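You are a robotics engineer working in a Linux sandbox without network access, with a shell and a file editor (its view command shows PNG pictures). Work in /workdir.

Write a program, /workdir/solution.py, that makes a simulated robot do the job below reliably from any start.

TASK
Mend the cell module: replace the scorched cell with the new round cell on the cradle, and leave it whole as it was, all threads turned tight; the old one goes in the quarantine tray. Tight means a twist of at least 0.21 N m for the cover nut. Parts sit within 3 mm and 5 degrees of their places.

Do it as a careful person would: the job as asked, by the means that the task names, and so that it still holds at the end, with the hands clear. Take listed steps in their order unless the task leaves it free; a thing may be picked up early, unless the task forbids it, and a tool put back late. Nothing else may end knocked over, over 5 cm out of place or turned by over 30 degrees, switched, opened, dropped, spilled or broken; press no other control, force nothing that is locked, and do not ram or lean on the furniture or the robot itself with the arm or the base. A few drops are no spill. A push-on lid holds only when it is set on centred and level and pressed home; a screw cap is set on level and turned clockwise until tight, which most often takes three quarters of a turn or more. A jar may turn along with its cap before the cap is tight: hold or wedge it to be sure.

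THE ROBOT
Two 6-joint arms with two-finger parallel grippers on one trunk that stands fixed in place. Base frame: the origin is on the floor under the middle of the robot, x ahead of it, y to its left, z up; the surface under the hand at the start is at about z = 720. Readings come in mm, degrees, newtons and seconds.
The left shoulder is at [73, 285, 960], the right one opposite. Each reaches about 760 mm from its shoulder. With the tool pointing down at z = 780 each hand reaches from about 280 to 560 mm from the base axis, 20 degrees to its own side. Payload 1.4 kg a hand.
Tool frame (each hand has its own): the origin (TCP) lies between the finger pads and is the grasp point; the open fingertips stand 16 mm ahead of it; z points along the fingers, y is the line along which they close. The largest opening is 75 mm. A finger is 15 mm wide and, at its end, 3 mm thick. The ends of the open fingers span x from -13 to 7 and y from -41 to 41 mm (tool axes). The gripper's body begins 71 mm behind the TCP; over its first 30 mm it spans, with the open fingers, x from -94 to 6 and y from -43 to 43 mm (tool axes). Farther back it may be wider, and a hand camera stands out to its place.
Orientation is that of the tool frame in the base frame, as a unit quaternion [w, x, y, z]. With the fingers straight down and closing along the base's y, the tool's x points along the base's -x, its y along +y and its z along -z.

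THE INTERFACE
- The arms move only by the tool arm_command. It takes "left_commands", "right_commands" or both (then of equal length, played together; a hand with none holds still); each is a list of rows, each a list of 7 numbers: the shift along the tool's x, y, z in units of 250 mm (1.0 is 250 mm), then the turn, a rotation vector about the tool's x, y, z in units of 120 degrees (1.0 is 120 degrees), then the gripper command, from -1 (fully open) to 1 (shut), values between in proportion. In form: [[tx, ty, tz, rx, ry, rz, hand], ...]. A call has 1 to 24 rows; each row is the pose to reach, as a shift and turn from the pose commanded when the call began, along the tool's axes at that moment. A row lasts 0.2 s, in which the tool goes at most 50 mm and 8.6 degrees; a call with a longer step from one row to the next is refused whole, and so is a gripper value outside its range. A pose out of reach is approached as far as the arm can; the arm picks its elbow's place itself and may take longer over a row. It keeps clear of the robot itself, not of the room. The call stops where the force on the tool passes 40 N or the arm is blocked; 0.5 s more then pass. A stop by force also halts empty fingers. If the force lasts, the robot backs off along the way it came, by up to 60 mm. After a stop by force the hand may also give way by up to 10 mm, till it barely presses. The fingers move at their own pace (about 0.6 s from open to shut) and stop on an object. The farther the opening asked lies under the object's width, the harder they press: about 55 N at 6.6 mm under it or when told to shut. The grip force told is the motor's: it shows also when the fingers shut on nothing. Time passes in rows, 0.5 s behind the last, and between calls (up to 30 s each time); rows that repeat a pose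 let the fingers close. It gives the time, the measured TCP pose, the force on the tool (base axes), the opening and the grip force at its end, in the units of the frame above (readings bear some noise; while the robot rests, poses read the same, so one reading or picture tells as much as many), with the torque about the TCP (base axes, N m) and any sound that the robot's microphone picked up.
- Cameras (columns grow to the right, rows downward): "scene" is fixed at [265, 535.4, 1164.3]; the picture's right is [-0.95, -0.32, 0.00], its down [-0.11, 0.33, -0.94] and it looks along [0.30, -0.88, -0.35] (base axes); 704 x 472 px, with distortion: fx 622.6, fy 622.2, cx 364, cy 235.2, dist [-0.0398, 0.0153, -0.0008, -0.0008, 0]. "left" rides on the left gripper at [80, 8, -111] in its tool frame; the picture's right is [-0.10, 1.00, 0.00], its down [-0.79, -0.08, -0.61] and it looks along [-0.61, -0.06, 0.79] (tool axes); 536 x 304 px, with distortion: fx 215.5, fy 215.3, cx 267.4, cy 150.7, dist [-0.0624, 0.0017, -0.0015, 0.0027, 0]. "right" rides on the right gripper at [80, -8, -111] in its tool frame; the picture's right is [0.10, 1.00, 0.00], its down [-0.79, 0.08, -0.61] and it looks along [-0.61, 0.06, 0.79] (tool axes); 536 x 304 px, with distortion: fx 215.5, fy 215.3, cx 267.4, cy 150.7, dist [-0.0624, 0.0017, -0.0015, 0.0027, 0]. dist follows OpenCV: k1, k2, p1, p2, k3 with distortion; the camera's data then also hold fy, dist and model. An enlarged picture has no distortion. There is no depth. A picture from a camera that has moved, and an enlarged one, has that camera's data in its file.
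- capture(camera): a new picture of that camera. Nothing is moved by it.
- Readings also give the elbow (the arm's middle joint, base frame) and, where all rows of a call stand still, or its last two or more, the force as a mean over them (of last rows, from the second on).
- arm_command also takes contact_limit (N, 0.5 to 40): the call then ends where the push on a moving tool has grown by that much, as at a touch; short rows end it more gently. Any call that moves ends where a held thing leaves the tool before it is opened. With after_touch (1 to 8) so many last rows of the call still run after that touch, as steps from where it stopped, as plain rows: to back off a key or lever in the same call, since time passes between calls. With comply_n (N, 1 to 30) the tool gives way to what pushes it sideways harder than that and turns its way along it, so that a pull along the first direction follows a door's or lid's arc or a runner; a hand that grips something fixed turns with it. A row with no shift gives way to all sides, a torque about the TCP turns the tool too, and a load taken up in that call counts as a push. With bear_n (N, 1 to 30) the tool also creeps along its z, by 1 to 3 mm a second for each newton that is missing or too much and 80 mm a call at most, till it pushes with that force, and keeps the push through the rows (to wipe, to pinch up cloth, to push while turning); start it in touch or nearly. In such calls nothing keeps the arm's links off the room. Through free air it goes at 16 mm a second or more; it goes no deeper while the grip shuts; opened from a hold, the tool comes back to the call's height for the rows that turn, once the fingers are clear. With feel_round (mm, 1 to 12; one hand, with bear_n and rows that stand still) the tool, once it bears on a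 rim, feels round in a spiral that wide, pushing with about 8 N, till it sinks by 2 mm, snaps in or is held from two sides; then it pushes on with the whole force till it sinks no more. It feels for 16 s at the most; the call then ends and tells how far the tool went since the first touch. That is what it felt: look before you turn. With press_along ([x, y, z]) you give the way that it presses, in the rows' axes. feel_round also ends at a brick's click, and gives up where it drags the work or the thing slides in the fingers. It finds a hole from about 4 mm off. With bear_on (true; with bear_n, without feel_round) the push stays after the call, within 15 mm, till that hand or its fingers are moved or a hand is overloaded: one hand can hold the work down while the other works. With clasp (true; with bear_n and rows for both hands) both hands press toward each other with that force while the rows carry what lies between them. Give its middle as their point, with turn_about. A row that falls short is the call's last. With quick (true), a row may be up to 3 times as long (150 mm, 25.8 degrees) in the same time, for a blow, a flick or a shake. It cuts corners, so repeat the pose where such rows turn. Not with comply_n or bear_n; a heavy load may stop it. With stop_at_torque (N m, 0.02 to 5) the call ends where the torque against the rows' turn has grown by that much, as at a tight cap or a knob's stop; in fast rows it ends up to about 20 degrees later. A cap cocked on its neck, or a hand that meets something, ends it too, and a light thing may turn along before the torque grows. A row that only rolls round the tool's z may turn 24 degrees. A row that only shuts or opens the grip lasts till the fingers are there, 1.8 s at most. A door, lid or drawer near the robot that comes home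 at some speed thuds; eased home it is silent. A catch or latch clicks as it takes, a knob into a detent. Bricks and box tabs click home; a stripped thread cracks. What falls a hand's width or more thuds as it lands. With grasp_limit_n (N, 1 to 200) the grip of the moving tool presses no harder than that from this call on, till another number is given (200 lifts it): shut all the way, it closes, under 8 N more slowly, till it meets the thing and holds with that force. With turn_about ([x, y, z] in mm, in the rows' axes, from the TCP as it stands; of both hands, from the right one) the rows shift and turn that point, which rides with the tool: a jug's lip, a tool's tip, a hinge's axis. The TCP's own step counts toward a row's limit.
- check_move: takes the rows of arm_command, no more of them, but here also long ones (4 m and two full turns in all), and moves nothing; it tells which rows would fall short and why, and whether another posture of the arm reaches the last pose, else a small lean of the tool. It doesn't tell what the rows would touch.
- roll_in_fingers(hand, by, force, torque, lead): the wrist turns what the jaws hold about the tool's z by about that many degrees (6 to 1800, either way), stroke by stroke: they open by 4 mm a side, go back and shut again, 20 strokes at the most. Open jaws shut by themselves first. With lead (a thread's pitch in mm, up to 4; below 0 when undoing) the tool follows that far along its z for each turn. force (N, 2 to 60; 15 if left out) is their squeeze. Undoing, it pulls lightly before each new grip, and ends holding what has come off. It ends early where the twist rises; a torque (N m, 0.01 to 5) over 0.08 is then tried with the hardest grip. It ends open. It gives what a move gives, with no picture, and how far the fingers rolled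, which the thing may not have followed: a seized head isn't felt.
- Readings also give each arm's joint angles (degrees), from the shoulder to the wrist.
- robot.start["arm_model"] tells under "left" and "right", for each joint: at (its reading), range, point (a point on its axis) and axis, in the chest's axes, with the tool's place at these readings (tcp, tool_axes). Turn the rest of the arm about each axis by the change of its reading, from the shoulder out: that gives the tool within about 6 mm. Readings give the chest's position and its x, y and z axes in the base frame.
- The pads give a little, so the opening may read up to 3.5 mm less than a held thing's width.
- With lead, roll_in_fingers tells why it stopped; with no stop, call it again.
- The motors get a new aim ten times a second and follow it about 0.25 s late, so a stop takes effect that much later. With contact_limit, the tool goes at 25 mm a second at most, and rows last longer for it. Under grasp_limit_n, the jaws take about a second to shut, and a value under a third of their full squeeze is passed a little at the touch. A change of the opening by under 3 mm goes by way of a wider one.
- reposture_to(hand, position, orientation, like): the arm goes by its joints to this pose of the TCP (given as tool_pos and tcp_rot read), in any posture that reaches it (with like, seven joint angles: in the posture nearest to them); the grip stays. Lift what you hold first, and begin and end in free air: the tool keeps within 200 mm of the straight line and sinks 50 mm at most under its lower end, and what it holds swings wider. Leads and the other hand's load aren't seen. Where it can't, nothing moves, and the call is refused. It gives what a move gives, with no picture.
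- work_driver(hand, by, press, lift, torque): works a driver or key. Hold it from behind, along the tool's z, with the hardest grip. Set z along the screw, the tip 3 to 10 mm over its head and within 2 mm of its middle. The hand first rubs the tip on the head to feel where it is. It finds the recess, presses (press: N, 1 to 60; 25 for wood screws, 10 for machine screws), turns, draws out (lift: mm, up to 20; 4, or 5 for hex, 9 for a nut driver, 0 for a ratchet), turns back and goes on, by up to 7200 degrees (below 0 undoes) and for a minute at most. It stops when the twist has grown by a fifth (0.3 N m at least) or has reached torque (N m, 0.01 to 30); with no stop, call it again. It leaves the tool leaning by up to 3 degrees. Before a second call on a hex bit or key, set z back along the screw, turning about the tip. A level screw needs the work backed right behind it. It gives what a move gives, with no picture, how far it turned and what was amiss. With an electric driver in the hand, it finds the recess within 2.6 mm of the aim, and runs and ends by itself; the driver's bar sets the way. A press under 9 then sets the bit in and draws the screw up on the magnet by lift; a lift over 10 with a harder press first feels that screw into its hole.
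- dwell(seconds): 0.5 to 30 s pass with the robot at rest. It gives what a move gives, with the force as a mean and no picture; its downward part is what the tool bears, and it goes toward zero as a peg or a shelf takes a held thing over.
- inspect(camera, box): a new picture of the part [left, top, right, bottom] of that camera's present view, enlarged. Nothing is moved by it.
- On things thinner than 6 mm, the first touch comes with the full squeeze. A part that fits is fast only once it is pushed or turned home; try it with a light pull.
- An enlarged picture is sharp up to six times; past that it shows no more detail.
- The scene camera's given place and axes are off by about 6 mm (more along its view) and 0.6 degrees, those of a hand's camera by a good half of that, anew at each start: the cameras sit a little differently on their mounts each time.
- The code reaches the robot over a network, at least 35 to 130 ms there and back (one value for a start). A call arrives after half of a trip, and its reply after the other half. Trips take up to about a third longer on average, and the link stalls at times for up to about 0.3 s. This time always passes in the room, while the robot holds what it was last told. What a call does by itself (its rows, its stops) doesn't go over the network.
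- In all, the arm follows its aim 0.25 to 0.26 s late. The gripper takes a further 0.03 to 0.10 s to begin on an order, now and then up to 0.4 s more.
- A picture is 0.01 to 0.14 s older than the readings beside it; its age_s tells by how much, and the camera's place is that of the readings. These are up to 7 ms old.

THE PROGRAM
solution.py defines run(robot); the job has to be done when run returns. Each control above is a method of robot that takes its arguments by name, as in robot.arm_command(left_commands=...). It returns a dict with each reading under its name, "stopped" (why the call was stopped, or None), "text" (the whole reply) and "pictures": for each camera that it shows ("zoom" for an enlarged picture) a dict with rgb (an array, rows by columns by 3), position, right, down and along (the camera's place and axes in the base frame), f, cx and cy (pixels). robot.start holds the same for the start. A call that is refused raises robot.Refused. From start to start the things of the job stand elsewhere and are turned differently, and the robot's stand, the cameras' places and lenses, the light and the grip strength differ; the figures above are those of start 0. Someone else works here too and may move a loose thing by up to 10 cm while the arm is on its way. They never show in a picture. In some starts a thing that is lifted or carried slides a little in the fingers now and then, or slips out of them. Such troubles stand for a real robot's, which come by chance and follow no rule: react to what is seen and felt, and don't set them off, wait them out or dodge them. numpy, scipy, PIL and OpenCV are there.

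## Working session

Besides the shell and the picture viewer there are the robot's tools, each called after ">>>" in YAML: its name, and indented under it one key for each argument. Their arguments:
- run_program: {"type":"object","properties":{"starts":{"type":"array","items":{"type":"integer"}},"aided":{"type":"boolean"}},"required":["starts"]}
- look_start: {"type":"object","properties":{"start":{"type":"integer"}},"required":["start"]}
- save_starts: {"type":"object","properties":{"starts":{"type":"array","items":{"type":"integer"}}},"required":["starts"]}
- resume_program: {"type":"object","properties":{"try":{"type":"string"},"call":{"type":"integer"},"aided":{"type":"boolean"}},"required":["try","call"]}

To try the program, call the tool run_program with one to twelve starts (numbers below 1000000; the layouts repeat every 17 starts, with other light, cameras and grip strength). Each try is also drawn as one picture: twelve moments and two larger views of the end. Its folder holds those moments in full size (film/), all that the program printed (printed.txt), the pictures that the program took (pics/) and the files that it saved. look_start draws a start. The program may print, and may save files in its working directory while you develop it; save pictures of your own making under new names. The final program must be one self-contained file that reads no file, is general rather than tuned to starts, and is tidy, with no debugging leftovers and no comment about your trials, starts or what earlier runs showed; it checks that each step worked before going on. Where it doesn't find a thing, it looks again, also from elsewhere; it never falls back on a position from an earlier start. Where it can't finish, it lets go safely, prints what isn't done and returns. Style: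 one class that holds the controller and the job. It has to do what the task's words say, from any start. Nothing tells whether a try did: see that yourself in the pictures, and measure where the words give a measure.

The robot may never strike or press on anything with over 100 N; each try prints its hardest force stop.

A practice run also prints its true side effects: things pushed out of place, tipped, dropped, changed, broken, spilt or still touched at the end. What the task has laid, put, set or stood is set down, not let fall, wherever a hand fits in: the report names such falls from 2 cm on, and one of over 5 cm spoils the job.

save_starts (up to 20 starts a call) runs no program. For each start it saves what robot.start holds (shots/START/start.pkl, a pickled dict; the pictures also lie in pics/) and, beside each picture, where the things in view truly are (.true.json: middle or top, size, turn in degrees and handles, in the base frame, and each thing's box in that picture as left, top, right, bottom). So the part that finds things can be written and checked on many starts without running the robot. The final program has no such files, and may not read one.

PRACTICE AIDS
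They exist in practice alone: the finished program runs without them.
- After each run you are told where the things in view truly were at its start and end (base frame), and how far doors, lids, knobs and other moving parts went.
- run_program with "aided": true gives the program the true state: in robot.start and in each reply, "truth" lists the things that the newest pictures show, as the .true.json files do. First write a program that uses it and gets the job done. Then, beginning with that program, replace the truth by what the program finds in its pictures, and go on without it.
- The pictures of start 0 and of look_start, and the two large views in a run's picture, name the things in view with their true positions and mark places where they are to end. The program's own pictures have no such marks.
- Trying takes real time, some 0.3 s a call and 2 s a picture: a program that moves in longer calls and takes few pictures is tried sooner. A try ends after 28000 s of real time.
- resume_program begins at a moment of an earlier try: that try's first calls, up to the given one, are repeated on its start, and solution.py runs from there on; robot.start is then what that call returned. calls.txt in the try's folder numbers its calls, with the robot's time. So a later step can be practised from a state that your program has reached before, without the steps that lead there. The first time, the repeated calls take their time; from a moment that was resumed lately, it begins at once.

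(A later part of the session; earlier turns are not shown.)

```bash
cd /workdir; cat src/60_control.py src/62_plan.py src/64_map.py
```

```text
class CellModuleRepair:
    """Drives the two arms by their joints, keeps a map of the things on the table, and does the job."""

    def __init__(self, robot):
        self.robot = robot
        self.things, self.stands = {}, []
        self.random = np.random.default_rng(0)
        self.arms = [self.make_arm(name, side) for name, side in (("left", 1), ("right", -1))]
        self.read(robot.start)
        for arm in self.arms:
            arm.aim = arm.joints.copy()
            arm.lens = make_view(robot.start["pictures"][arm.name])
            arm.mount = arm.finger_mount = arm.given_mount = inv(arm.read_pose) @ arm.lens.pose

    def make_arm(self, name, side):
        start = self.robot.start
        points = np.array(start["arm_model"][name]["point"]) + start["chest position"]
        return SimpleNamespace(name=name, side=side, root=np.r_[points[0, :2], points[1, 2]], joints=None,
                               play=np.zeros(6), lag=FRICTION_LAG.copy(),
                               opening=OPENING, held=None, terms=USUAL_ERRORS, sightings=[])

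    # ------------------------------------------------------------ readings and motion

    def read(self, reply):
        for arm in self.arms:
            if f"{arm.name}_tool_pos" in reply:
                joints = np.delete(np.array(reply[f"{arm.name}_joint angles"], float), 2)
                if arm.joints is not None:
                    arm.play = np.clip(arm.play + (joints - arm.joints) / PLAY, -1, 1)
                arm.joints = joints
                arm.read_pose = frame(forward(arm, joints)[:3, :3], reply[f"{arm.name}_tool_pos"])
                arm.gap, arm.squeeze = reply[f"{arm.name}_finger_gap"], reply[f"{arm.name}_gripper_force"]
                arm.force, arm.moment = (np.array(reply[f"{arm.name}_{key}"], float) for key in ("wrist_force", "moment"))
        return reply

    def call(self, control, **arguments):
        return self.read(getattr(self.robot, control)(**arguments))

    @staticmethod
    def correction(arm, joints, play, terms=None):
        """What takes a pose as it is read to where it truly is."""
        return forward(arm, joints + joint_errors(arm, joints, play, terms)) @ inv(forward(arm, joints))

    def tool(self, arm):
        """The true pose of the tool."""
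        return self.correction(arm, arm.joints, arm.play) @ arm.read_pose

    def send(self, arm, aims, opening=None, **options):
        """Set the fingers, then give the motors these aims, a row each or more; False if it was stopped."""
        last, stride = forward(arm, arm.aim), 3 if options.get("quick") else 1
        poses = [] if opening is None else [last]
        arm.opening = arm.opening if opening is None else float(np.clip(opening, 0, OPENING))
        for pose in forward(arm, np.array(aims)):
            length, angle = apart(last, pose)
            count = int(np.ceil(max(length / 45, angle / 7.8, 1e-6) / stride))
            poses += [blend(last, pose, (step + 1) / count) for step in range(count)]
            last = pose
        for first in range(0, len(poses), 24):
            start = inv(forward(arm, arm.aim))
            rows = [np.r_[untwist(start @ pose) / np.repeat([250, 120], 3), 1 - 2 * arm.opening / OPENING].tolist()
                    for pose in poses[first:first + 24]]
            self.last = self.call("arm_command", **{f"{arm.name}_commands": rows}, **options)
            if self.last["stopped"]:
                arm.aim = arm.joints.copy()
                return False
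            arm.aim = inverse(arm, poses[first:first + 24][-1])
        return True

    @staticmethod
    def lead(arm, joints, way):
        """How far the aims must lie from the joints to bear what is held and to move each joint its way."""
        load = np.r_[0, np.abs(gravity_load(arm, joints)), 0, 0]
        lead = way * (np.where(way > 0, arm.lag[0], arm.lag[1]) + LOAD_LAG * load)
        if arm.held:
            heights = forward(arm, joints + np.vstack([np.zeros(6), 0.1 * np.eye(6)]))[:, 2, 3]
            lead += np.degrees(kind_of(arm.held.name).weight * (heights[1:] - heights[0]) / np.radians(100) / STIFFNESS)
        return lead

    def follow(self, arm, path, opening=None, free=False, **options):
        """Follow a path of joint readings; if it runs through free air, learn the joints' friction from how it ends."""
        aims, trail = [], arm.joints.copy()
        for joints in path:
            trail = np.clip(trail, joints - 0.15, joints + 0.15)
            aims.append(joints + self.lead(arm, joints, (joints - trail) / 0.15))
        aims += aims[-1:] * (3 if options.get("quick") else 1)
        recent = path[-1] - (path[-4] if len(path) > 3 else arm.joints)
        if not self.send(arm, np.clip(aims, JOINT_LOW + (0, 0, 3, 0, 0, 0), JOINT_HIGH), opening, **options):
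            return False
        if free:
            short = np.clip(path[-1] - arm.joints, -0.5, 0.5)
            arm.lag += 0.15 * np.array([short * (recent > 0.4), -short * (recent < -0.4)])
            arm.lag = np.clip(arm.lag, FRICTION_LAG - 0.4, FRICTION_LAG + 0.4)
        return True

    def grip(self, arm, opening):
        self.send(arm, [arm.aim], opening)

    def anchor(self, arm):
        """Make the motors' aim known by naming the present pose as the one to reach."""
        pose = forward(arm, arm.joints)
        aim = arm.joints.copy()
        try:
            self.call("reposture_to", hand=arm.name, position=pose[:3, 3].tolist(),
                      orientation=np.roll(Rotation.from_matrix(pose[:3, :3]).as_quat(), 1).tolist())
            arm.aim = aim
        except self.robot.Refused:
            pass

    # ------------------------------------------------------------ cameras

    def hand_view(self, arm, view):
        """Add the true place of the camera, and what its hand hides, to a picture just taken."""
        arm.read_pose = view.pose @ inv(arm.given_mount)
        view.hand, view.read_pose, view.joints, view.play = arm.name, arm.read_pose, arm.joints, arm.play
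        view.pose, view.hulls = self.camera(arm, view), self.hulls(arm)
        return view

    def camera(self, arm, view, values=None):
        """The true pose of a hand's camera when it took a picture."""
        terms, mount = (arm.terms, arm.mount) if values is None else values
        return self.correction(arm, view.joints, view.play, terms) @ view.read_pose @ mount

    def enlarge(self, camera, lens, pixels):
        """An enlarged picture of the part of a camera's view that holds these pixels."""
        low, high = np.clip(pixels.min(0), 0, lens.size), np.clip(pixels.max(0), 0, lens.size)
        half = lens.size / 2 * np.clip(((high - low) / lens.size).max(), 1 / 6, 1)
        middle = np.clip((low + high) / 2, half, lens.size - half)
        box = np.round(np.r_[middle - half, middle + half]).astype(int).tolist()
        return make_view(self.call("inspect", camera=camera, box=box)["pictures"]["zoom"])

    def snap(self, arm, points=None, border=8.0):
        """A picture from a hand's camera: the whole view, or enlarged on these points."""
        if points is None:
            return self.hand_view(arm, make_view(self.call("capture", camera=arm.name)["pictures"][arm.name]))
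        seen = carry(inv(self.tool(arm) @ arm.mount), points)
        pixels = project(arm.lens, np.vstack([seen + border * way for way in (X, -X, Y, -Y)]))
        pixels = pixels[pixels[:, 0] > -1e4] if (pixels[:, 0] > -1e4).any() else np.array([(0, 0), arm.lens.size])
        return self.hand_view(arm, self.enlarge(arm.name, arm.lens, pixels))

    def find_mount(self, arm):
        """Measure where the camera sits on the hand from its picture of the fingers."""
        shape = finger_outline(arm.gap)
        view = self.snap(arm, carry(self.tool(arm), np.vstack([rows[:, :3] for rows, _ in shape.marks])))
        view.hulls = []
        fits = [fit_edges(view, shape, self.tool(arm) @ shift(*offset), (4, 4, 4, 0.02, 0.02, 0.02), 6)
                for offset in np.vstack([np.zeros(3), 4 * np.eye(3), -4 * np.eye(3)])]
        fit = max(fits, key=lambda fit: fit.count)
        if fit.support > 0.8:
            arm.mount = arm.finger_mount = inv(fit.pose) @ view.pose
        return fit.support > 0.8

    def calibrate(self):
        """Fit the arms' joint errors and camera mounts, and the places where the module stood, to its sightings."""
        pivot = shift(z=80)
        usual = np.r_[USUAL_ERRORS, np.zeros(6)]
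        doubt = np.r_[[2.0] * 6, 0.06, 0.08, 0.5, 0.02 + 0.4 * PLAY, [0.5] * 3, [0.35] * 3]

        def unpack(values):
            errors = [(own[:15], twist(own[15:]) @ arm.finger_mount) for arm, own in zip(self.arms, values[:42].reshape(2, -1))]
            return errors, [level(*place) for place in values[42:].reshape(-1, 3)]

        def misses(values):
            errors, places = unpack(values)
            parts = [(values[:42] - np.tile(usual, 2)) / np.tile(doubt, 2)]
            for arm, own in zip(self.arms, errors):
                parts += [untwist(inv(places[stand] @ pivot) @ self.camera(arm, view, own) @ seen @ pivot) / noise
                          for view, seen, noise, stand in arm.sightings]
            return np.concatenate(parts)

        start = np.r_[usual, usual, np.ravel([(*pose[:2, 3], heading(pose[:3, 0])) for pose in self.stands])]
        errors, self.stands = unpack(least_squares(misses, start, loss="soft_l1", f_scale=2.0, ftol=1e-4).x)
        for arm, own in zip(self.arms, errors):
            arm.terms, arm.mount = own
        self.things["module"].pose = self.stands[-1]

    # ------------------------------------------------------------ paths

    def balls(self, arm, joints, gap=None):
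        """Centres and radii of balls that fill the arm and its hand: as that is now, or empty and open by gap."""
        joints = np.nan_to_num(joints + joint_errors(arm, joints))
        hand = hand_balls(arm.opening if gap is None else gap)
        if arm.held and gap is None:
            load = np.array(kind_of(arm.held.name).balls)
            hand = np.vstack([hand, np.c_[carry(arm.held.grasp, load[:, :3]), load[:, 3]]])
        centres, radii = arm_balls(arm, joints)
        return np.concatenate([carry(forward(arm, joints), hand[:, :3]), centres], -2), np.r_[hand[:, 3], radii]

    def clearance(self, points, ignore=()):
        """Distance of points from the things on the map; beyond 120 mm it is only rough."""
        free = distance(TRUNK, points)
        for shape, pose in self.obstacles(ignore):
            local, ends = carry(inv(pose), points), corners(shape)
            away = distance(Shape([Box(ends.min(0), ends.max(0))]), local)
            away[away < 120] = distance(shape, local[away < 120])
            free = np.minimum(free, away)
        return free

    def room(self, arm, joints, ignore=(), gap=None, alone=False):
        """The least distance from the arm to anything else, for each set of joint readings."""
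        centres, radii = self.balls(arm, joints, gap)
        free = np.minimum(centres[..., 2] - TABLE, self.clearance(centres, ignore))
        if not alone:
            theirs, sizes = self.balls(self.other(arm), self.other(arm).joints)
            for centre, size in zip(theirs[sizes > 10], sizes[sizes > 10]):
                free = np.minimum(free, np.linalg.norm(centres - centre, axis=-1) - size - 25)
        return np.where(leeway(joints) > 0, (free - radii).min(-1), -99.0)

    def other(self, arm):
        return self.arms[arm is self.arms[0]]

    def stepped(self, arm, corners, pace):
        """A path through these sets of joint readings in even steps of about so many millimetres."""
        path = [corners[0]]
        for first, second in zip(corners, corners[1:]):
            count = int(self.travel_length(arm, first, second) / pace) + 1
            path += list(np.linspace(first, second, count + 1)[1:])

    @staticmethod
    def travel_length(arm, first, second):
        poses = forward(arm, np.linspace(first, second, 4))
        return sum(max(length, 5.5 * angle) for length, angle in map(apart, poses, poses[1:]))

    def route(self, arm, goal, margin=20.0):
        """Corners of a free way from the present joint readings to the goal, or None."""
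        start, lift = arm.joints, np.array([0, -1.0, 0.2, 0.6, 0, 0])
        ends = self.room(arm, np.array([start, goal]))
        if ends[1] < -20:
            return None

        def free(corners):
            path = self.stepped(arm, corners, 10.0)
            gone = np.arange(len(path)) * 1.5
            needed = np.minimum(margin, np.minimum(ends[0] - 1 + gone, ends[1] - 1 + gone[::-1]))
            return (self.room(arm, path)[1:] > needed[1:]).all()

        ways = [[start, goal]] + [[start, start + lift * first, goal + lift * second, goal] for first, second in
                                  ((0, 6), (6, 0), (6, 6), (0, 14), (14, 0), (14, 14), (24, 24), (36, 36))]
        for spread in np.linspace(3, 25, 60):
            first, second = (end + lift * self.random.uniform(0, 30) + self.random.normal(0, spread, 6) for end in (start, goal))
            ways.append([start, first, second, goal])
        return next((way for way in ways if free(way)), None)

    def travel(self, arm, goal, pace=36.0):
        """Go to these joint readings round the things, speeding up and slowing down gently."""
        corners = self.route(arm, goal)
        if corners is None:
            raise Trouble(f"no free way for the {arm.name} arm")
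        fine = self.stepped(arm, corners, 2.0)
        gone, marks = 0.0, []
        while gone < len(fine) - 1:
            gone += min(pace / 2, 3 + 0.6 * gone, 1.5 + 0.4 * (len(fine) - 1 - gone))
            marks.append(min(int(gone), len(fine) - 1))
        if not self.follow(arm, fine[marks + [-1]], free=True):
            raise Trouble(f"the {arm.name} arm met something on its way")

    def slide(self, arm, pose, pace=8.0, **options):
        """Move the tool to a true pose along a straight line."""
        start = self.tool(arm)
        length, angle = apart(start, pose)
        count = int(max(length, 3 * angle) / pace) + 1
        path = solve(arm, np.array([blend(start, pose, (step + 1) / count) for step in range(count)]))
        if leeway(path).min() < -8:
            raise Trouble(f"the {arm.name} arm cannot reach there")
        return self.follow(arm, path, **options)

    def viewpoints(self, arm, points, count=600, near=70.0, far=220.0):
        """Joint readings, drawn at random, at which the hand's camera sees most of these points from a safe place."""
        middle, draw = points.mean(0), self.random.uniform
        facing = heading(middle - arm.root)
        poses = np.array([pointing_down(middle, facing, draw(-10, 50)) @ spin(X * draw(-20, 20)) @ spin(Z * draw(-100, 100))
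                          @ shift(draw(-110, 10), draw(-70, 70), -draw(near, far)) for _ in range(count)])
        joints = solve(arm, poses)
        good = (leeway(joints) > 6) & (self.room(arm, joints, alone=True) > 45)
< truncated lines 277-295 >
...    for _ in range(tries):
            tool, before = self.tool(arm), arm.joints
            error = miss(tool)
            if max(norm(error[:2]), np.abs(error[2:]).max()) < 1:
                return True
            nudged = forward(arm, before + 0.1 * np.eye(6)) @ inv(forward(arm, before)) @ tool
            slopes = np.array([error - miss(other) for other in nudged]).T / 0.1
            moving = np.ones(6, bool)
            for _ in range(6):
                step = np.linalg.lstsq(np.vstack([slopes * moving, np.diag(0.1 / LEAST_STEP)]), np.r_[error, np.zeros(6)], None)[0]
                short = np.where(moving, np.abs(step) / LEAST_STEP, np.inf)
                if short.min() >= 1:
                    break
                moving[short.argmin()] = False
            way = np.sign(step) * moving
            wanted = step * moving + (way - arm.play) * np.abs(way) * np.maximum(arm.terms[9:15], 0)
            extra = np.where(extra * way > 0, extra, 0)
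            if not self.send(arm, [before + wanted + self.lead(arm, before, way) + extra] * 2):
                return False
            extra += way * 0.15 * (np.abs(arm.joints - before) < 0.4 * np.abs(wanted))
        return False

    # ------------------------------------------------------------ the map

    def note(self, name, pose, place="table", shape=None):
        """Put a thing on the map; the pose and shape of a part whose place is the module are in the module's axes."""
        self.things[name] = SimpleNamespace(pose=pose, place=place, shape=shape or kind_of(name).body)

    def fitted(self):
        return [name for name, thing in self.things.items() if thing.place == "module"]

    def where(self, name):
        thing = self.things[name]
        return self.things["module"].pose @ thing.pose if thing.place == "module" else thing.pose

    def look_of(self, name):
        if name == "module":
            return join(*(self.things[part].shape for part in [name] + self.fitted()))
        return kind_of(name).look

    def obstacles(self, ignore=()):
        """Shape and pose of all that stands on the table."""
        module = self.things.get("module")
        return [(thing.shape, module.pose if thing.place == "module" else thing.pose) for name, thing in self.things.items()
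                if name not in ignore and (module.place if thing.place == "module" else thing.place) not in ("hand", "lost")]

    def screens(self, name):
        """What may hide a thing from a camera."""
        own = [name] + (self.fitted() if name == "module" else [])
        return self.obstacles(own) + [(kind_of(arm.held.name).body, self.tool(arm) @ arm.held.grasp)
                                      for arm in self.arms if arm.held and arm.held.name != name]

    def park(self, arm):
        if np.abs(lookouts(arm)[-1] - arm.joints).max() > 4:
            self.travel(arm, lookouts(arm)[-1])

    def go(self, arm, joints):
        """Travel, with the other arm out of the way."""
        self.park(self.other(arm))
        self.travel(arm, joints)

    def guesses(self, view, name, centre, half):
        """Poses that a thing may have in a picture."""
        if name in PAINT:
            floor = CRADLE_AXIS - 16 if self.things[name].place == "cradle" else 0.0
            return cell_guesses(view, PAINT[name], centre, half, floor, self.screens(name))
        if name in NUTS:
            return [pose for pose in nut_guesses(view, centre, half) if self.clearance(pose[None, :3, 3] + 9 * Z, [name]) > 10]
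        if name == "tray":
            return tray_guesses(view, centre, half)
        if name == "module" and "lid" not in self.fitted():
            return []
        poses = lid_guesses(view, TABLE + LID_TOP - LID_BOTTOM * (name == "lid"), centre, min(half, 300))
        return [pose if pose[:3, 0] @ self.things[name].pose[:3, 0] > 0 else pose @ spin(Z * 180) for pose in poses]

    def measure(self, view, name, guesses, reach=5.0):
        """The best fit of a thing in a picture from these guesses, or None if none is credible."""
        kind, screens = kind_of(name), self.screens(name)
        shape = self.look_of(name)
        fits = [fit_edges(view, shape, guess, kind.spread, reach * (1 + (name == "tray")), screens, kind.middle) for guess in guesses]
        fits = [fit for fit in fits if fit.support > 0.65 and fit.count > (100 if name == "module" else 35)]
        if name in PAINT:
            fits = [fit for fit in fits if cell_likeness(view, [fit.pose], PAINT[name], screens)[0] > 0.3]
        return max(fits, key=lambda fit: fit.count * fit.support, default=None)

    def examine(self, arm, name, border=12.0):
        """Measure a thing at about its place on the map, and put the map right; its pose as this arm sees it, or None."""
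        thing, kind = self.things[name], kind_of(name)
        view = self.snap(arm, carry(thing.pose, corners(self.look_of(name))), border)
        fit = self.measure(view, name, [thing.pose])
        if fit is None or fit.support < 0.9:
            nearby = [shift(*offset) @ thing.pose for offset in 6 * np.array([X, -X, Y, -Y, 0 * Z])]
            fit = self.measure(view, name, nearby + self.guesses(view, name, thing.pose[:2, 3], 130 + border))
        if fit is None:
            return None
        height = carry(thing.pose, kind.middle)[2]
        if name in PAINT and abs(fit.pose[:3, 2] @ thing.pose[:3, 2]) < 0.7:
            height = TABLE + (35 if abs(fit.pose[2, 2]) > 0.7 else 16)
        thing.pose, thing.view = resting(name, fit.pose, height), view
        if thing.place == "cradle":
            self.note("cradle", level(*thing.pose[:2, 3], heading(thing.pose[:3, 2])), shape=CRADLE)
        return fit.pose

    def spot(self, arm, name, view):
        """Look closely at whatever in a wide picture may be this thing; True once it is found."""
        thing = self.things[name]
        known = thing.pose
        centres = [(x, y) for x in (380, 600) for y in (-400, -130, 130, 400)]
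        if name in ("module", "lid"):
            top = TABLE + LID_TOP - LID_BOTTOM * (name == "lid")
            tiles = [np.array([(x + dx, y + dy, top) for dx in (-100, 100) for dy in (-130, 130)]) for x, y in centres]
            tiles = [tile for tile in tiles if in_sight(view, carry(inv(view.pose), tile.mean(0)))]
            tiles.sort(key=lambda tile: norm(tile.mean(0) - known[:3, 3]))
            found = (self.guesses(self.snap(arm, tile), name, tile.mean(0), 260) for tile in tiles)
            guesses = (poses[len(poses) // 2] for poses in found if poses)
        else:
            guesses = sorted(self.guesses(view, name, (550, 0), 600), key=lambda pose: norm(pose[:3, 3] - known[:3, 3]))[:8]
        for guess in guesses:
            thing.pose = resting(name, guess, carry(guess, kind_of(name).middle)[2] if name in PAINT else
                                 TABLE + kind_of(name).middle[2] - LID_BOTTOM * (name == "lid"))
            if self.examine(arm, name, 40) is not None:
                return True
        thing.pose = known
        return False

    def search(self, name):
        """Find a thing that isn't where the map has it, from one place after the other."""
        thing = self.things[name]
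        around = thing.pose[:3, 3] * (1, 1, 0) + [(x, y, TABLE + 20) for x in (-90, 90) for y in (-90, 90)]
        arms = sorted(self.arms, key=lambda arm: norm(arm.read_pose[:3, 3] - thing.pose[:3, 3]))
        stations = [(arms[0], None)] + [(arm, joints) for arm in arms for joints in lookouts(arm)[::-1]]
        for arm in arms:
            close = self.viewpoints(arm, around, 1500, 170, 300)
            stations += [(arm, close[index]) for index in spread_out(close, 3)[:len(close)]]
        for arm, joints in stations:
            if joints is not None:
                self.go(arm, joints)
            if self.spot(arm, name, self.snap(arm)):
                thing.place = "table" if thing.place == "lost" else thing.place
                return
        raise Trouble(f"the {name} is nowhere to be seen")

    def locate(self, arm, name):
        """The pose of a thing as this arm sees it, if it is about where the map has it; else it is sought, and None."""
        thing = self.things[name]
        if thing.place == "module":
            seen = self.locate(arm, "module")
            return None if seen is None else seen @ thing.pose
        expected, seen = thing.pose, self.examine(arm, name)
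        if seen is None:
            self.search(name)
        elif name in ("tray", "module") or between(seen[:3, 2], expected[:3, 2]) < 15:
            moved = carry(thing.pose, corners(self.look_of(name))) - carry(expected, corners(self.look_of(name)))
            return seen if np.linalg.norm(moved, axis=1).max() < 22 else None
        return None

    def module_seen(self, arm):
        seen = self.locate(arm, "module")
        if seen is None:
            raise Trouble("the module has been moved")
        return seen

    def sight(self, arm):
        """Add a sighting of the module to the calibration; a module that has been moved gets a new stand."""
        module, expected = self.things["module"], self.things["module"].pose
        doubt = (70, 40, 25, 20, 12)[min(len(arm.sightings), 4)]
        seen = self.examine(arm, "module", doubt * 0.7)
        if seen is not None:
            if not self.stands or norm((seen @ shift(z=80) - expected @ shift(z=80))[:3, 3]) > doubt:
                self.stands.append(module.pose)
            noise = np.array([0.4, 0.4, 0.4, 0.12, 0.1, 0.1]) * max(1, norm(module.view.pose[:3, 3] - seen[:3, 3]) / 350) ** 2
            arm.sightings.append((module.view, inv(module.view.pose) @ seen, noise, len(self.stands) - 1))
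            self.calibrate()

    def survey(self):
        """Find the module, the free table and the other things, and calibrate both arms on the module."""
        for arm in self.arms:
            self.anchor(arm)
        for arm in sorted(self.arms, key=lambda arm: -abs(arm.read_pose[1, 3])):
            self.park(arm)
            self.find_mount(arm)
        self.note("module", level(510, 0, -90), "lost", join(BASE, *(cell_in_pocket(x, True) for x in POCKETS)))
        self.note("lid", np.eye(4), "module")
        for name, x in NUTS.items():
            self.note(name, shift(x, 0, LID_TOP), "module", nut_on_stud(x))
        self.search("module")
        views = []
        for arm in self.arms:
            for joints in lookouts(arm):
                self.go(arm, joints)
                views.append((arm, self.snap(arm)))
                self.sight(arm)
        self.map_table(views)
        for arm in self.arms:
            module = self.things["module"].pose
            close = self.viewpoints(arm, carry(module, [(x, y, LID_TOP) for x in np.linspace(-110, 110, 9) for y in (-27, 27)]), 1500)
            weights = np.array([3, 1.5, 1, 1, 1.5, 0.6])
            close = [close[index] for index in spread_out(close * weights, 6)[:len(close)]]
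            while close:
                self.go(arm, close.pop(int(np.argmin([norm((joints - arm.joints) * weights) for joints in close]))))
                self.sight(arm)
        self.map_table(views)

    def map_table(self, views):
        """Map the bare table, the board, the tray and the new cell from the wide pictures."""
        for arm, view in views:
            view.pose = self.camera(arm, view)
        views, module = [view for _, view in views], self.things["module"].pose
        grid, bare, bright = table_map(views, module)
        self.table = SimpleNamespace(corner=grid[0, 0], depth=5 * cv2.distanceTransform(bare.astype(np.uint8), cv2.DIST_L2, 5))
        boards = [[fit_edges(view, BOARD_FACE, guess, (25, 8, 3, 3, 0.5, 2), 20, [(WHOLE, module)]) for view in views]
                  for guess in board_guesses(grid, bare, bright)]
        fits = max(([fit for fit in fits if fit.support > 0.6] for fits in boards), key=lambda fits: sum(fit.count for fit in fits), default=[])
        if sum(fit.count for fit in fits) > 400:
            poses = np.array([fit.pose for fit in fits if fit.count > 0.5 * max(other.count for other in fits)])
            middle = np.median(poses, 0)
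            self.note("board", level(*middle[:2, 3], heading(middle[:3, 0])) @ spin(-X * BOARD_LEAN), shape=BOARD)
        self.note("tray", module, "lost")
        fits = [self.measure(view, "tray", self.guesses(view, "tray", (550, 0), 600)) for view in views]
        if any(fits):
            self.note("tray", resting("tray", max(filter(None, fits), key=lambda fit: fit.count * fit.support).pose, TABLE + 20))
        else:
            self.search("tray")
        self.note("new cell", module, "cradle")
        poses = [pose for view in views for pose in self.guesses(view, "new cell", (550, 0), 600)[:1] if abs(pose[2, 2]) < 0.7]
        if poses:
            pose = min(poses, key=lambda pose: sum(min(norm(pose[:3, 3] - other[:3, 3]), 40) for other in poses))
            self.note("new cell", pose, "cradle")
            self.note("cradle", level(*pose[:2, 3], heading(pose[:3, 2])), shape=CRADLE)
        else:
            self.search("new cell")

    def rests(self, name, near):
        """Poses in which a part can rest on free table, each with a cost that prefers room and a short way."""
        if name == "lid":
            poses = [level(0, 0, heading(self.things["module"].pose[:3, 0]) + yaw, -LID_BOTTOM) for yaw in range(-60, 61, 20)]
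            foot, radius = np.array([(x, 0, 88) for x in (-85, -42, 0, 42, 85)]), 37
        elif name in NUTS:
            poses, foot, radius = [level(0, 0)], np.array([(0, 0, 9)]), 14
        else:
            poses = [standing(Z * (TABLE + 35), up) for up in (True, False)] + [lying(Z * (TABLE + 16), yaw) for yaw in range(0, 360, 30)]
            foot, radius = np.array([(0, 0, -20), (0, 0, 20)]), 20
        pitch = 50 if name in PAINT else 25
        places = np.array([shift(x, y) for x in range(250, 620, pitch) for y in range(-600, 601, pitch)])
        poses = (places[:, None] @ np.array(poses)).reshape(-1, 4, 4)
        points = carry(poses, foot)
        cells = np.clip(np.round((points - self.table.corner)[..., 1::-1] / 5).astype(int), 0, len(self.table.depth) - 1)
        inland = self.table.depth[cells[..., 0], cells[..., 1]].min(1) - radius
        room = self.clearance(points, [name]).min(1) - radius
        costs = np.maximum(70 - room, 0) / 8 + np.maximum(70 - inland, 0) / 8 + np.linalg.norm(poses[:, :2, 3] - near[:2], axis=1) / 100
        if name != "new cell" and "new cell" in self.things:
            costs += np.maximum(200 - np.linalg.norm((points - self.things["new cell"].pose[:3, 3])[..., :2], axis=2).min(1), 0) / 10
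        if name in PAINT:
            costs += 25 * (np.abs(poses[:, 2, 2]) < 0.7)
        good = (inland > 22) & (room > 28) & (np.hypot(poses[:, 0, 3] - 60, np.abs(poses[:, 1, 3]) - 300) < 560)
        return list(zip(poses[good], costs[good]))
```

```bash
cd /workdir; cat src/66_choose.py src/70_handle.py
```

```text
    # ------------------------------------------------------------ choosing arm, grasp and way

    def ease(self, arm, name, tools, opening, lift):
        """How well the open hand fits at each of these poses, behind it and above it: spare millimetres, up to 14."""
        joints = solve(arm, np.stack([tools, tools @ shift(z=-35), shift(z=lift) @ tools]))
        spare = np.minimum(14, (1.2 * leeway(joints) - np.array([[3], [0], [0]])).min(0))
        good = spare > 0
        if good.any():
            room = self.room(arm, joints[:, good], [name], opening, alone=True)
            spare[good] = np.minimum(spare[good], room.min(0))
        return spare

    def best_tool(self, arm, name, pose, grasp):
        """The cost and the best of the tool's poses that hold a part at this pose with this grasp."""
        tools = pose @ spins_of(name) @ grasp.pose
        spare = self.ease(arm, name, tools, grasp.opening, self.lift_at(name, pose))
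        around = np.maximum(np.roll(spare, 1), -2) + np.maximum(np.roll(spare, -1), -2)
        best = np.argmax(spare + 0.1 * around + 0.03 * leeway(solve(arm, tools)))
        return (24 / (spare[best] + 0.5) if spare[best] > 1 else np.inf), tools[best]

    def plan(self, name, goals, grasps, last=None, steepest=90.0):
        """Arm, grasp and end pose of the first leg of the cheapest way to a goal, by way of the table if need be.

        Goals come with their costs. At the goal the tool may lean by steepest at the most; last names its arm and grasp.
        """
        start, stops = self.where(name), [] if name == "lid" else self.rests(name, goals[0][0][:3, 3])
        poses, extra = map(np.array, zip((start, 0.0), *goals, *stops))
        is_goal = np.arange(len(poses)) <= len(goals)
        is_goal[0] = False
        ways = [(arm, grasp) for arm in self.arms for grasp in grasps]
        price = 12 + np.array([grasp.cost for _, grasp in ways])
        costs = np.full((len(ways), len(poses)), np.inf)
        for row, (arm, grasp) in zip(costs, ways):
            tools, hand = poses[:, None] @ (spins_of(name)[::2] @ grasp.pose), hand_balls(grasp.opening)
            over = (tools[..., 2, :3] @ hand[:, :3].T + tools[..., 2, 3:] - hand[:, 3]).min(-1) - TABLE
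            may_end = (-tools[..., 2, 2] > np.cos(np.radians(steepest + 1))) & (not last or (last[0] is arm and last[1] is grasp))
            good = (over > -1) & (may_end | ~is_goal[:, None])
            over[good] = np.minimum(over[good], 1.2 * leeway(inverse(arm, tools[good])))
            spare = np.where(good, np.minimum(over + 2, 14), -1).max(1)
            row[spare > 1] = 24 / (spare[spare > 1] + 0.5)
        checked = set()
        while True:
            so_far, steps = np.where(np.arange(len(poses)) == 0, 0.0, np.inf), []
            for _ in range(3 if stops else 1):
                taken = np.where(is_goal, np.inf, so_far) + costs
                put = (taken.min(1) + price)[:, None] + costs + extra
                steps.append((taken.argmin(1), put.argmin(0), np.where(is_goal, put.min(0), np.inf)))
                so_far = put.min(0)
            count, end = np.unravel_index(np.argmin([total for _, _, total in steps]), (len(steps), len(poses)))
            if np.isinf(steps[count][2][end]):
                raise Trouble(f"no arm can move the {name} to its place")
            legs = []
            for source, way, _ in steps[count::-1]:
                legs.append((way[end], source[way[end]], end))
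                end = legs[-1][1]
            unchecked = {(way, place) for way, *places in legs for place in places} - checked
            if not unchecked:
                way, _, end = legs[-1]
                return SimpleNamespace(arm=ways[way][0], grasp=ways[way][1], end=poses[end], final=is_goal[end], legs=legs)
            for way, place in unchecked:
                costs[way, place] = self.best_tool(ways[way][0], name, poses[place], ways[way][1])[0]
            checked |= unchecked

    def lift_at(self, name, pose):
        """How far a part at this pose must rise to be clear."""
        if norm(carry(inv(self.things["module"].pose), pose[:3, 3])[:2] * (0.3, 1)) < 36:
            return 48.0 if name == "lid" else 80.0 if name in PAINT else 20.0
        return 50.0 if norm((pose - self.things["tray"].pose)[:2, 3]) < 70 else 30.0

    # ------------------------------------------------------------ picking and placing

    def move(self, arm, pose, pace=8.0):
        if not self.slide(arm, pose, pace):
            raise Trouble(f"the {arm.name} hand was stopped: {self.last['stopped']}")

    def close(self, arm, name, grasp):
        self.grip(arm, grasp.width - 12)
        if not -5 < arm.gap - grasp.width < 2.5:
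            raise Trouble(f"the fingers missed the {name}")

    def hold(self, arm, name, grasp, pose):
        """Note that the hand has a part, which has this pose."""
        arm.held = SimpleNamespace(name=name, grasp=inv(self.tool(arm)) @ pose, width=grasp.width, opening=grasp.opening)
        self.note(name, pose, "hand")

    def check_hold(self, arm):
        """Make sure that the hand still has its part, and measure how that sits in the fingers."""
        held, kind, tool = arm.held, kind_of(arm.held.name), self.tool(arm)
        if arm.gap < held.width - 6:
            raise Trouble(f"the {held.name} slipped out of the fingers")
        view = self.snap(arm, carry(tool @ held.grasp, corners(kind.look)), 10)
        axes = np.abs(held.grasp[:3, :3].T)
        spread = np.r_[axes @ (4, 0.7, 4), np.minimum(axes @ (1, 6, 1), (9, 9, 9 if held.name == "lid" else 0.01))]
        middle = carry(held.grasp, kind.middle)
        centred = shift(y=-middle[1]) @ held.grasp

        def best(guesses):
            return max((fit_edges(view, kind.look, guess, spread, 4, (), kind.middle) for guess in guesses),
                       key=lambda fit: fit.count * fit.support)

        fit = best([tool @ centred])
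        if fit.support < 0.9:
            fit = best(tool @ shift(x, 0, z) @ centred for x in (-5, 0, 5) for z in (-5, 0, 5, 10))
        if held.name == "lid":
            fit = best(fit.pose @ shift(x) for x in (0, -SLOT_PITCH, SLOT_PITCH))
        if fit.support > 0.6:
            held.grasp = inv(tool) @ fit.pose
        return fit.support > 0.6

    def take(self, arm, name, grasp):
        """Grip a part and lift it clear; False if it was not where it was expected."""
        planned = self.where(name)
        tool, lift = self.best_tool(arm, name, planned, grasp)[1], self.lift_at(name, planned)
        self.grip(arm, grasp.opening)
        self.go(arm, solve(arm, tool @ shift(z=-35)))
        seen = self.locate(arm, name)
        if seen is None:
            return False
        tool, spare = seen @ inv(planned) @ tool, grasp.opening - grasp.width
        for back in (24, 0):
            self.move(arm, tool @ shift(z=-back), 5)
            self.settle(arm, tool @ shift(z=-back), across=min(1.5, spare / 6), depth=1.2, tilt=1.5, tries=4)
        before = self.tool(arm)
        self.close(arm, name, grasp)
        self.hold(arm, name, grasp, self.tool(arm) @ inv(before) @ seen)
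        tool = seen @ inv(arm.held.grasp)
        for rise in np.linspace(0, lift, 4)[1:]:
            self.move(arm, shift(z=rise) @ tool, 5)
        self.check_hold(arm)
        return True

    def tool_for(self, arm, pose):
        """The cost and the best pose of the tool that sets the held part down at a pose; it may sit a little deep."""
        held = arm.held
        cost, tool = self.best_tool(arm, held.name, shift(z=4) @ pose, Grasp(inv(held.grasp), held.width, held.opening))
        return cost, shift(z=-4) @ tool

    def hover(self, arm, pose, aside=(0, 0, 0)):
        """Carry the held part over a pose; returns that pose, turned about the part's axis as suits the arm best."""
        held = arm.held
        tool = self.tool_for(arm, pose)[1]
        self.go(arm, solve(arm, shift(*(aside + Z * self.lift_at(held.name, pose))) @ tool))
        pose = tool @ held.grasp
        self.check_hold(arm)
        return pose

    def lower(self, arm, pose, beyond=15.0):
        """Lower the held part to a pose and past it till it bears; returns how far above the pose it came to rest."""
        tool = pose @ inv(arm.held.grasp)
        for depth in np.arange(0, beyond + 1, 4.0):
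            self.move(arm, shift(z=-depth) @ tool, 3)
            over = self.tool(arm)[2, 3] - tool[2, 3]
            if over + depth > 5.5:
                break
        return over

    def release(self, arm):
        """Take the strain off the arm, open the fingers and draw back."""
        held, arm.held = arm.held, None
        self.note(held.name, self.tool(arm) @ held.grasp)
        roomy = self.room(arm, arm.joints, [held.name], held.opening + 10) > min(3, self.room(arm, arm.joints, [held.name], held.opening) - 1)
        self.send(arm, [arm.joints] * 2)
        self.grip(arm, held.opening + 10 * roomy)
        tool = self.tool(arm)
        for back in (14, 38):
            self.move(arm, tool @ shift(z=-back), 4)

    def set_down(self, arm, pose):
        """Set the held part on the table or in the tray, and see that it stays."""
        name = arm.held.name
        self.move(arm, shift(z=6) @ pose @ inv(arm.held.grasp), 5)
        self.settle(arm, shift(z=5) @ pose @ inv(arm.held.grasp), across=3, depth=3, tilt=1.0, tries=2)
        self.lower(arm, pose)
        self.release(arm)
        self.things[name].pose = resting(name, self.things[name].pose, carry(pose, kind_of(name).middle)[2])
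        if self.examine(arm, name) is None:
            self.search(name)

    def put_aside(self, arm):
        """Set the held part on the handiest free spot."""
        held = arm.held
        rests = sorted(self.rests(held.name, self.tool(arm)[:3, 3]), key=lambda rest: rest[1])
        best = (np.inf, None)
        for pose, cost in rests:
            if cost + 2 < best[0] and norm((pose[:3, 3] - arm.root)[:2]) < 600:
                best = min(best, (cost + self.tool_for(arm, pose)[0], pose), key=lambda choice: choice[0])
        if best[1] is None:
            raise Trouble(f"there is no free spot for the {held.name}")
        self.set_down(arm, self.hover(arm, best[1]))

    def fetch(self, name, goals, grasps, **limits):
        """Take a part with an arm and a grasp that can bring it to a goal; goals gives their poses and costs anew."""
        for _ in range(8):
            if self.things[name].place == "lost":
                self.search(name)
            leg = self.plan(name, goals(), grasps, **limits)
            if self.take(leg.arm, name, leg.grasp):
                if leg.final:
                    return leg.arm, leg.end
                self.set_down(leg.arm, self.hover(leg.arm, leg.end))
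        raise Trouble(f"the {name} could not be picked up")
```

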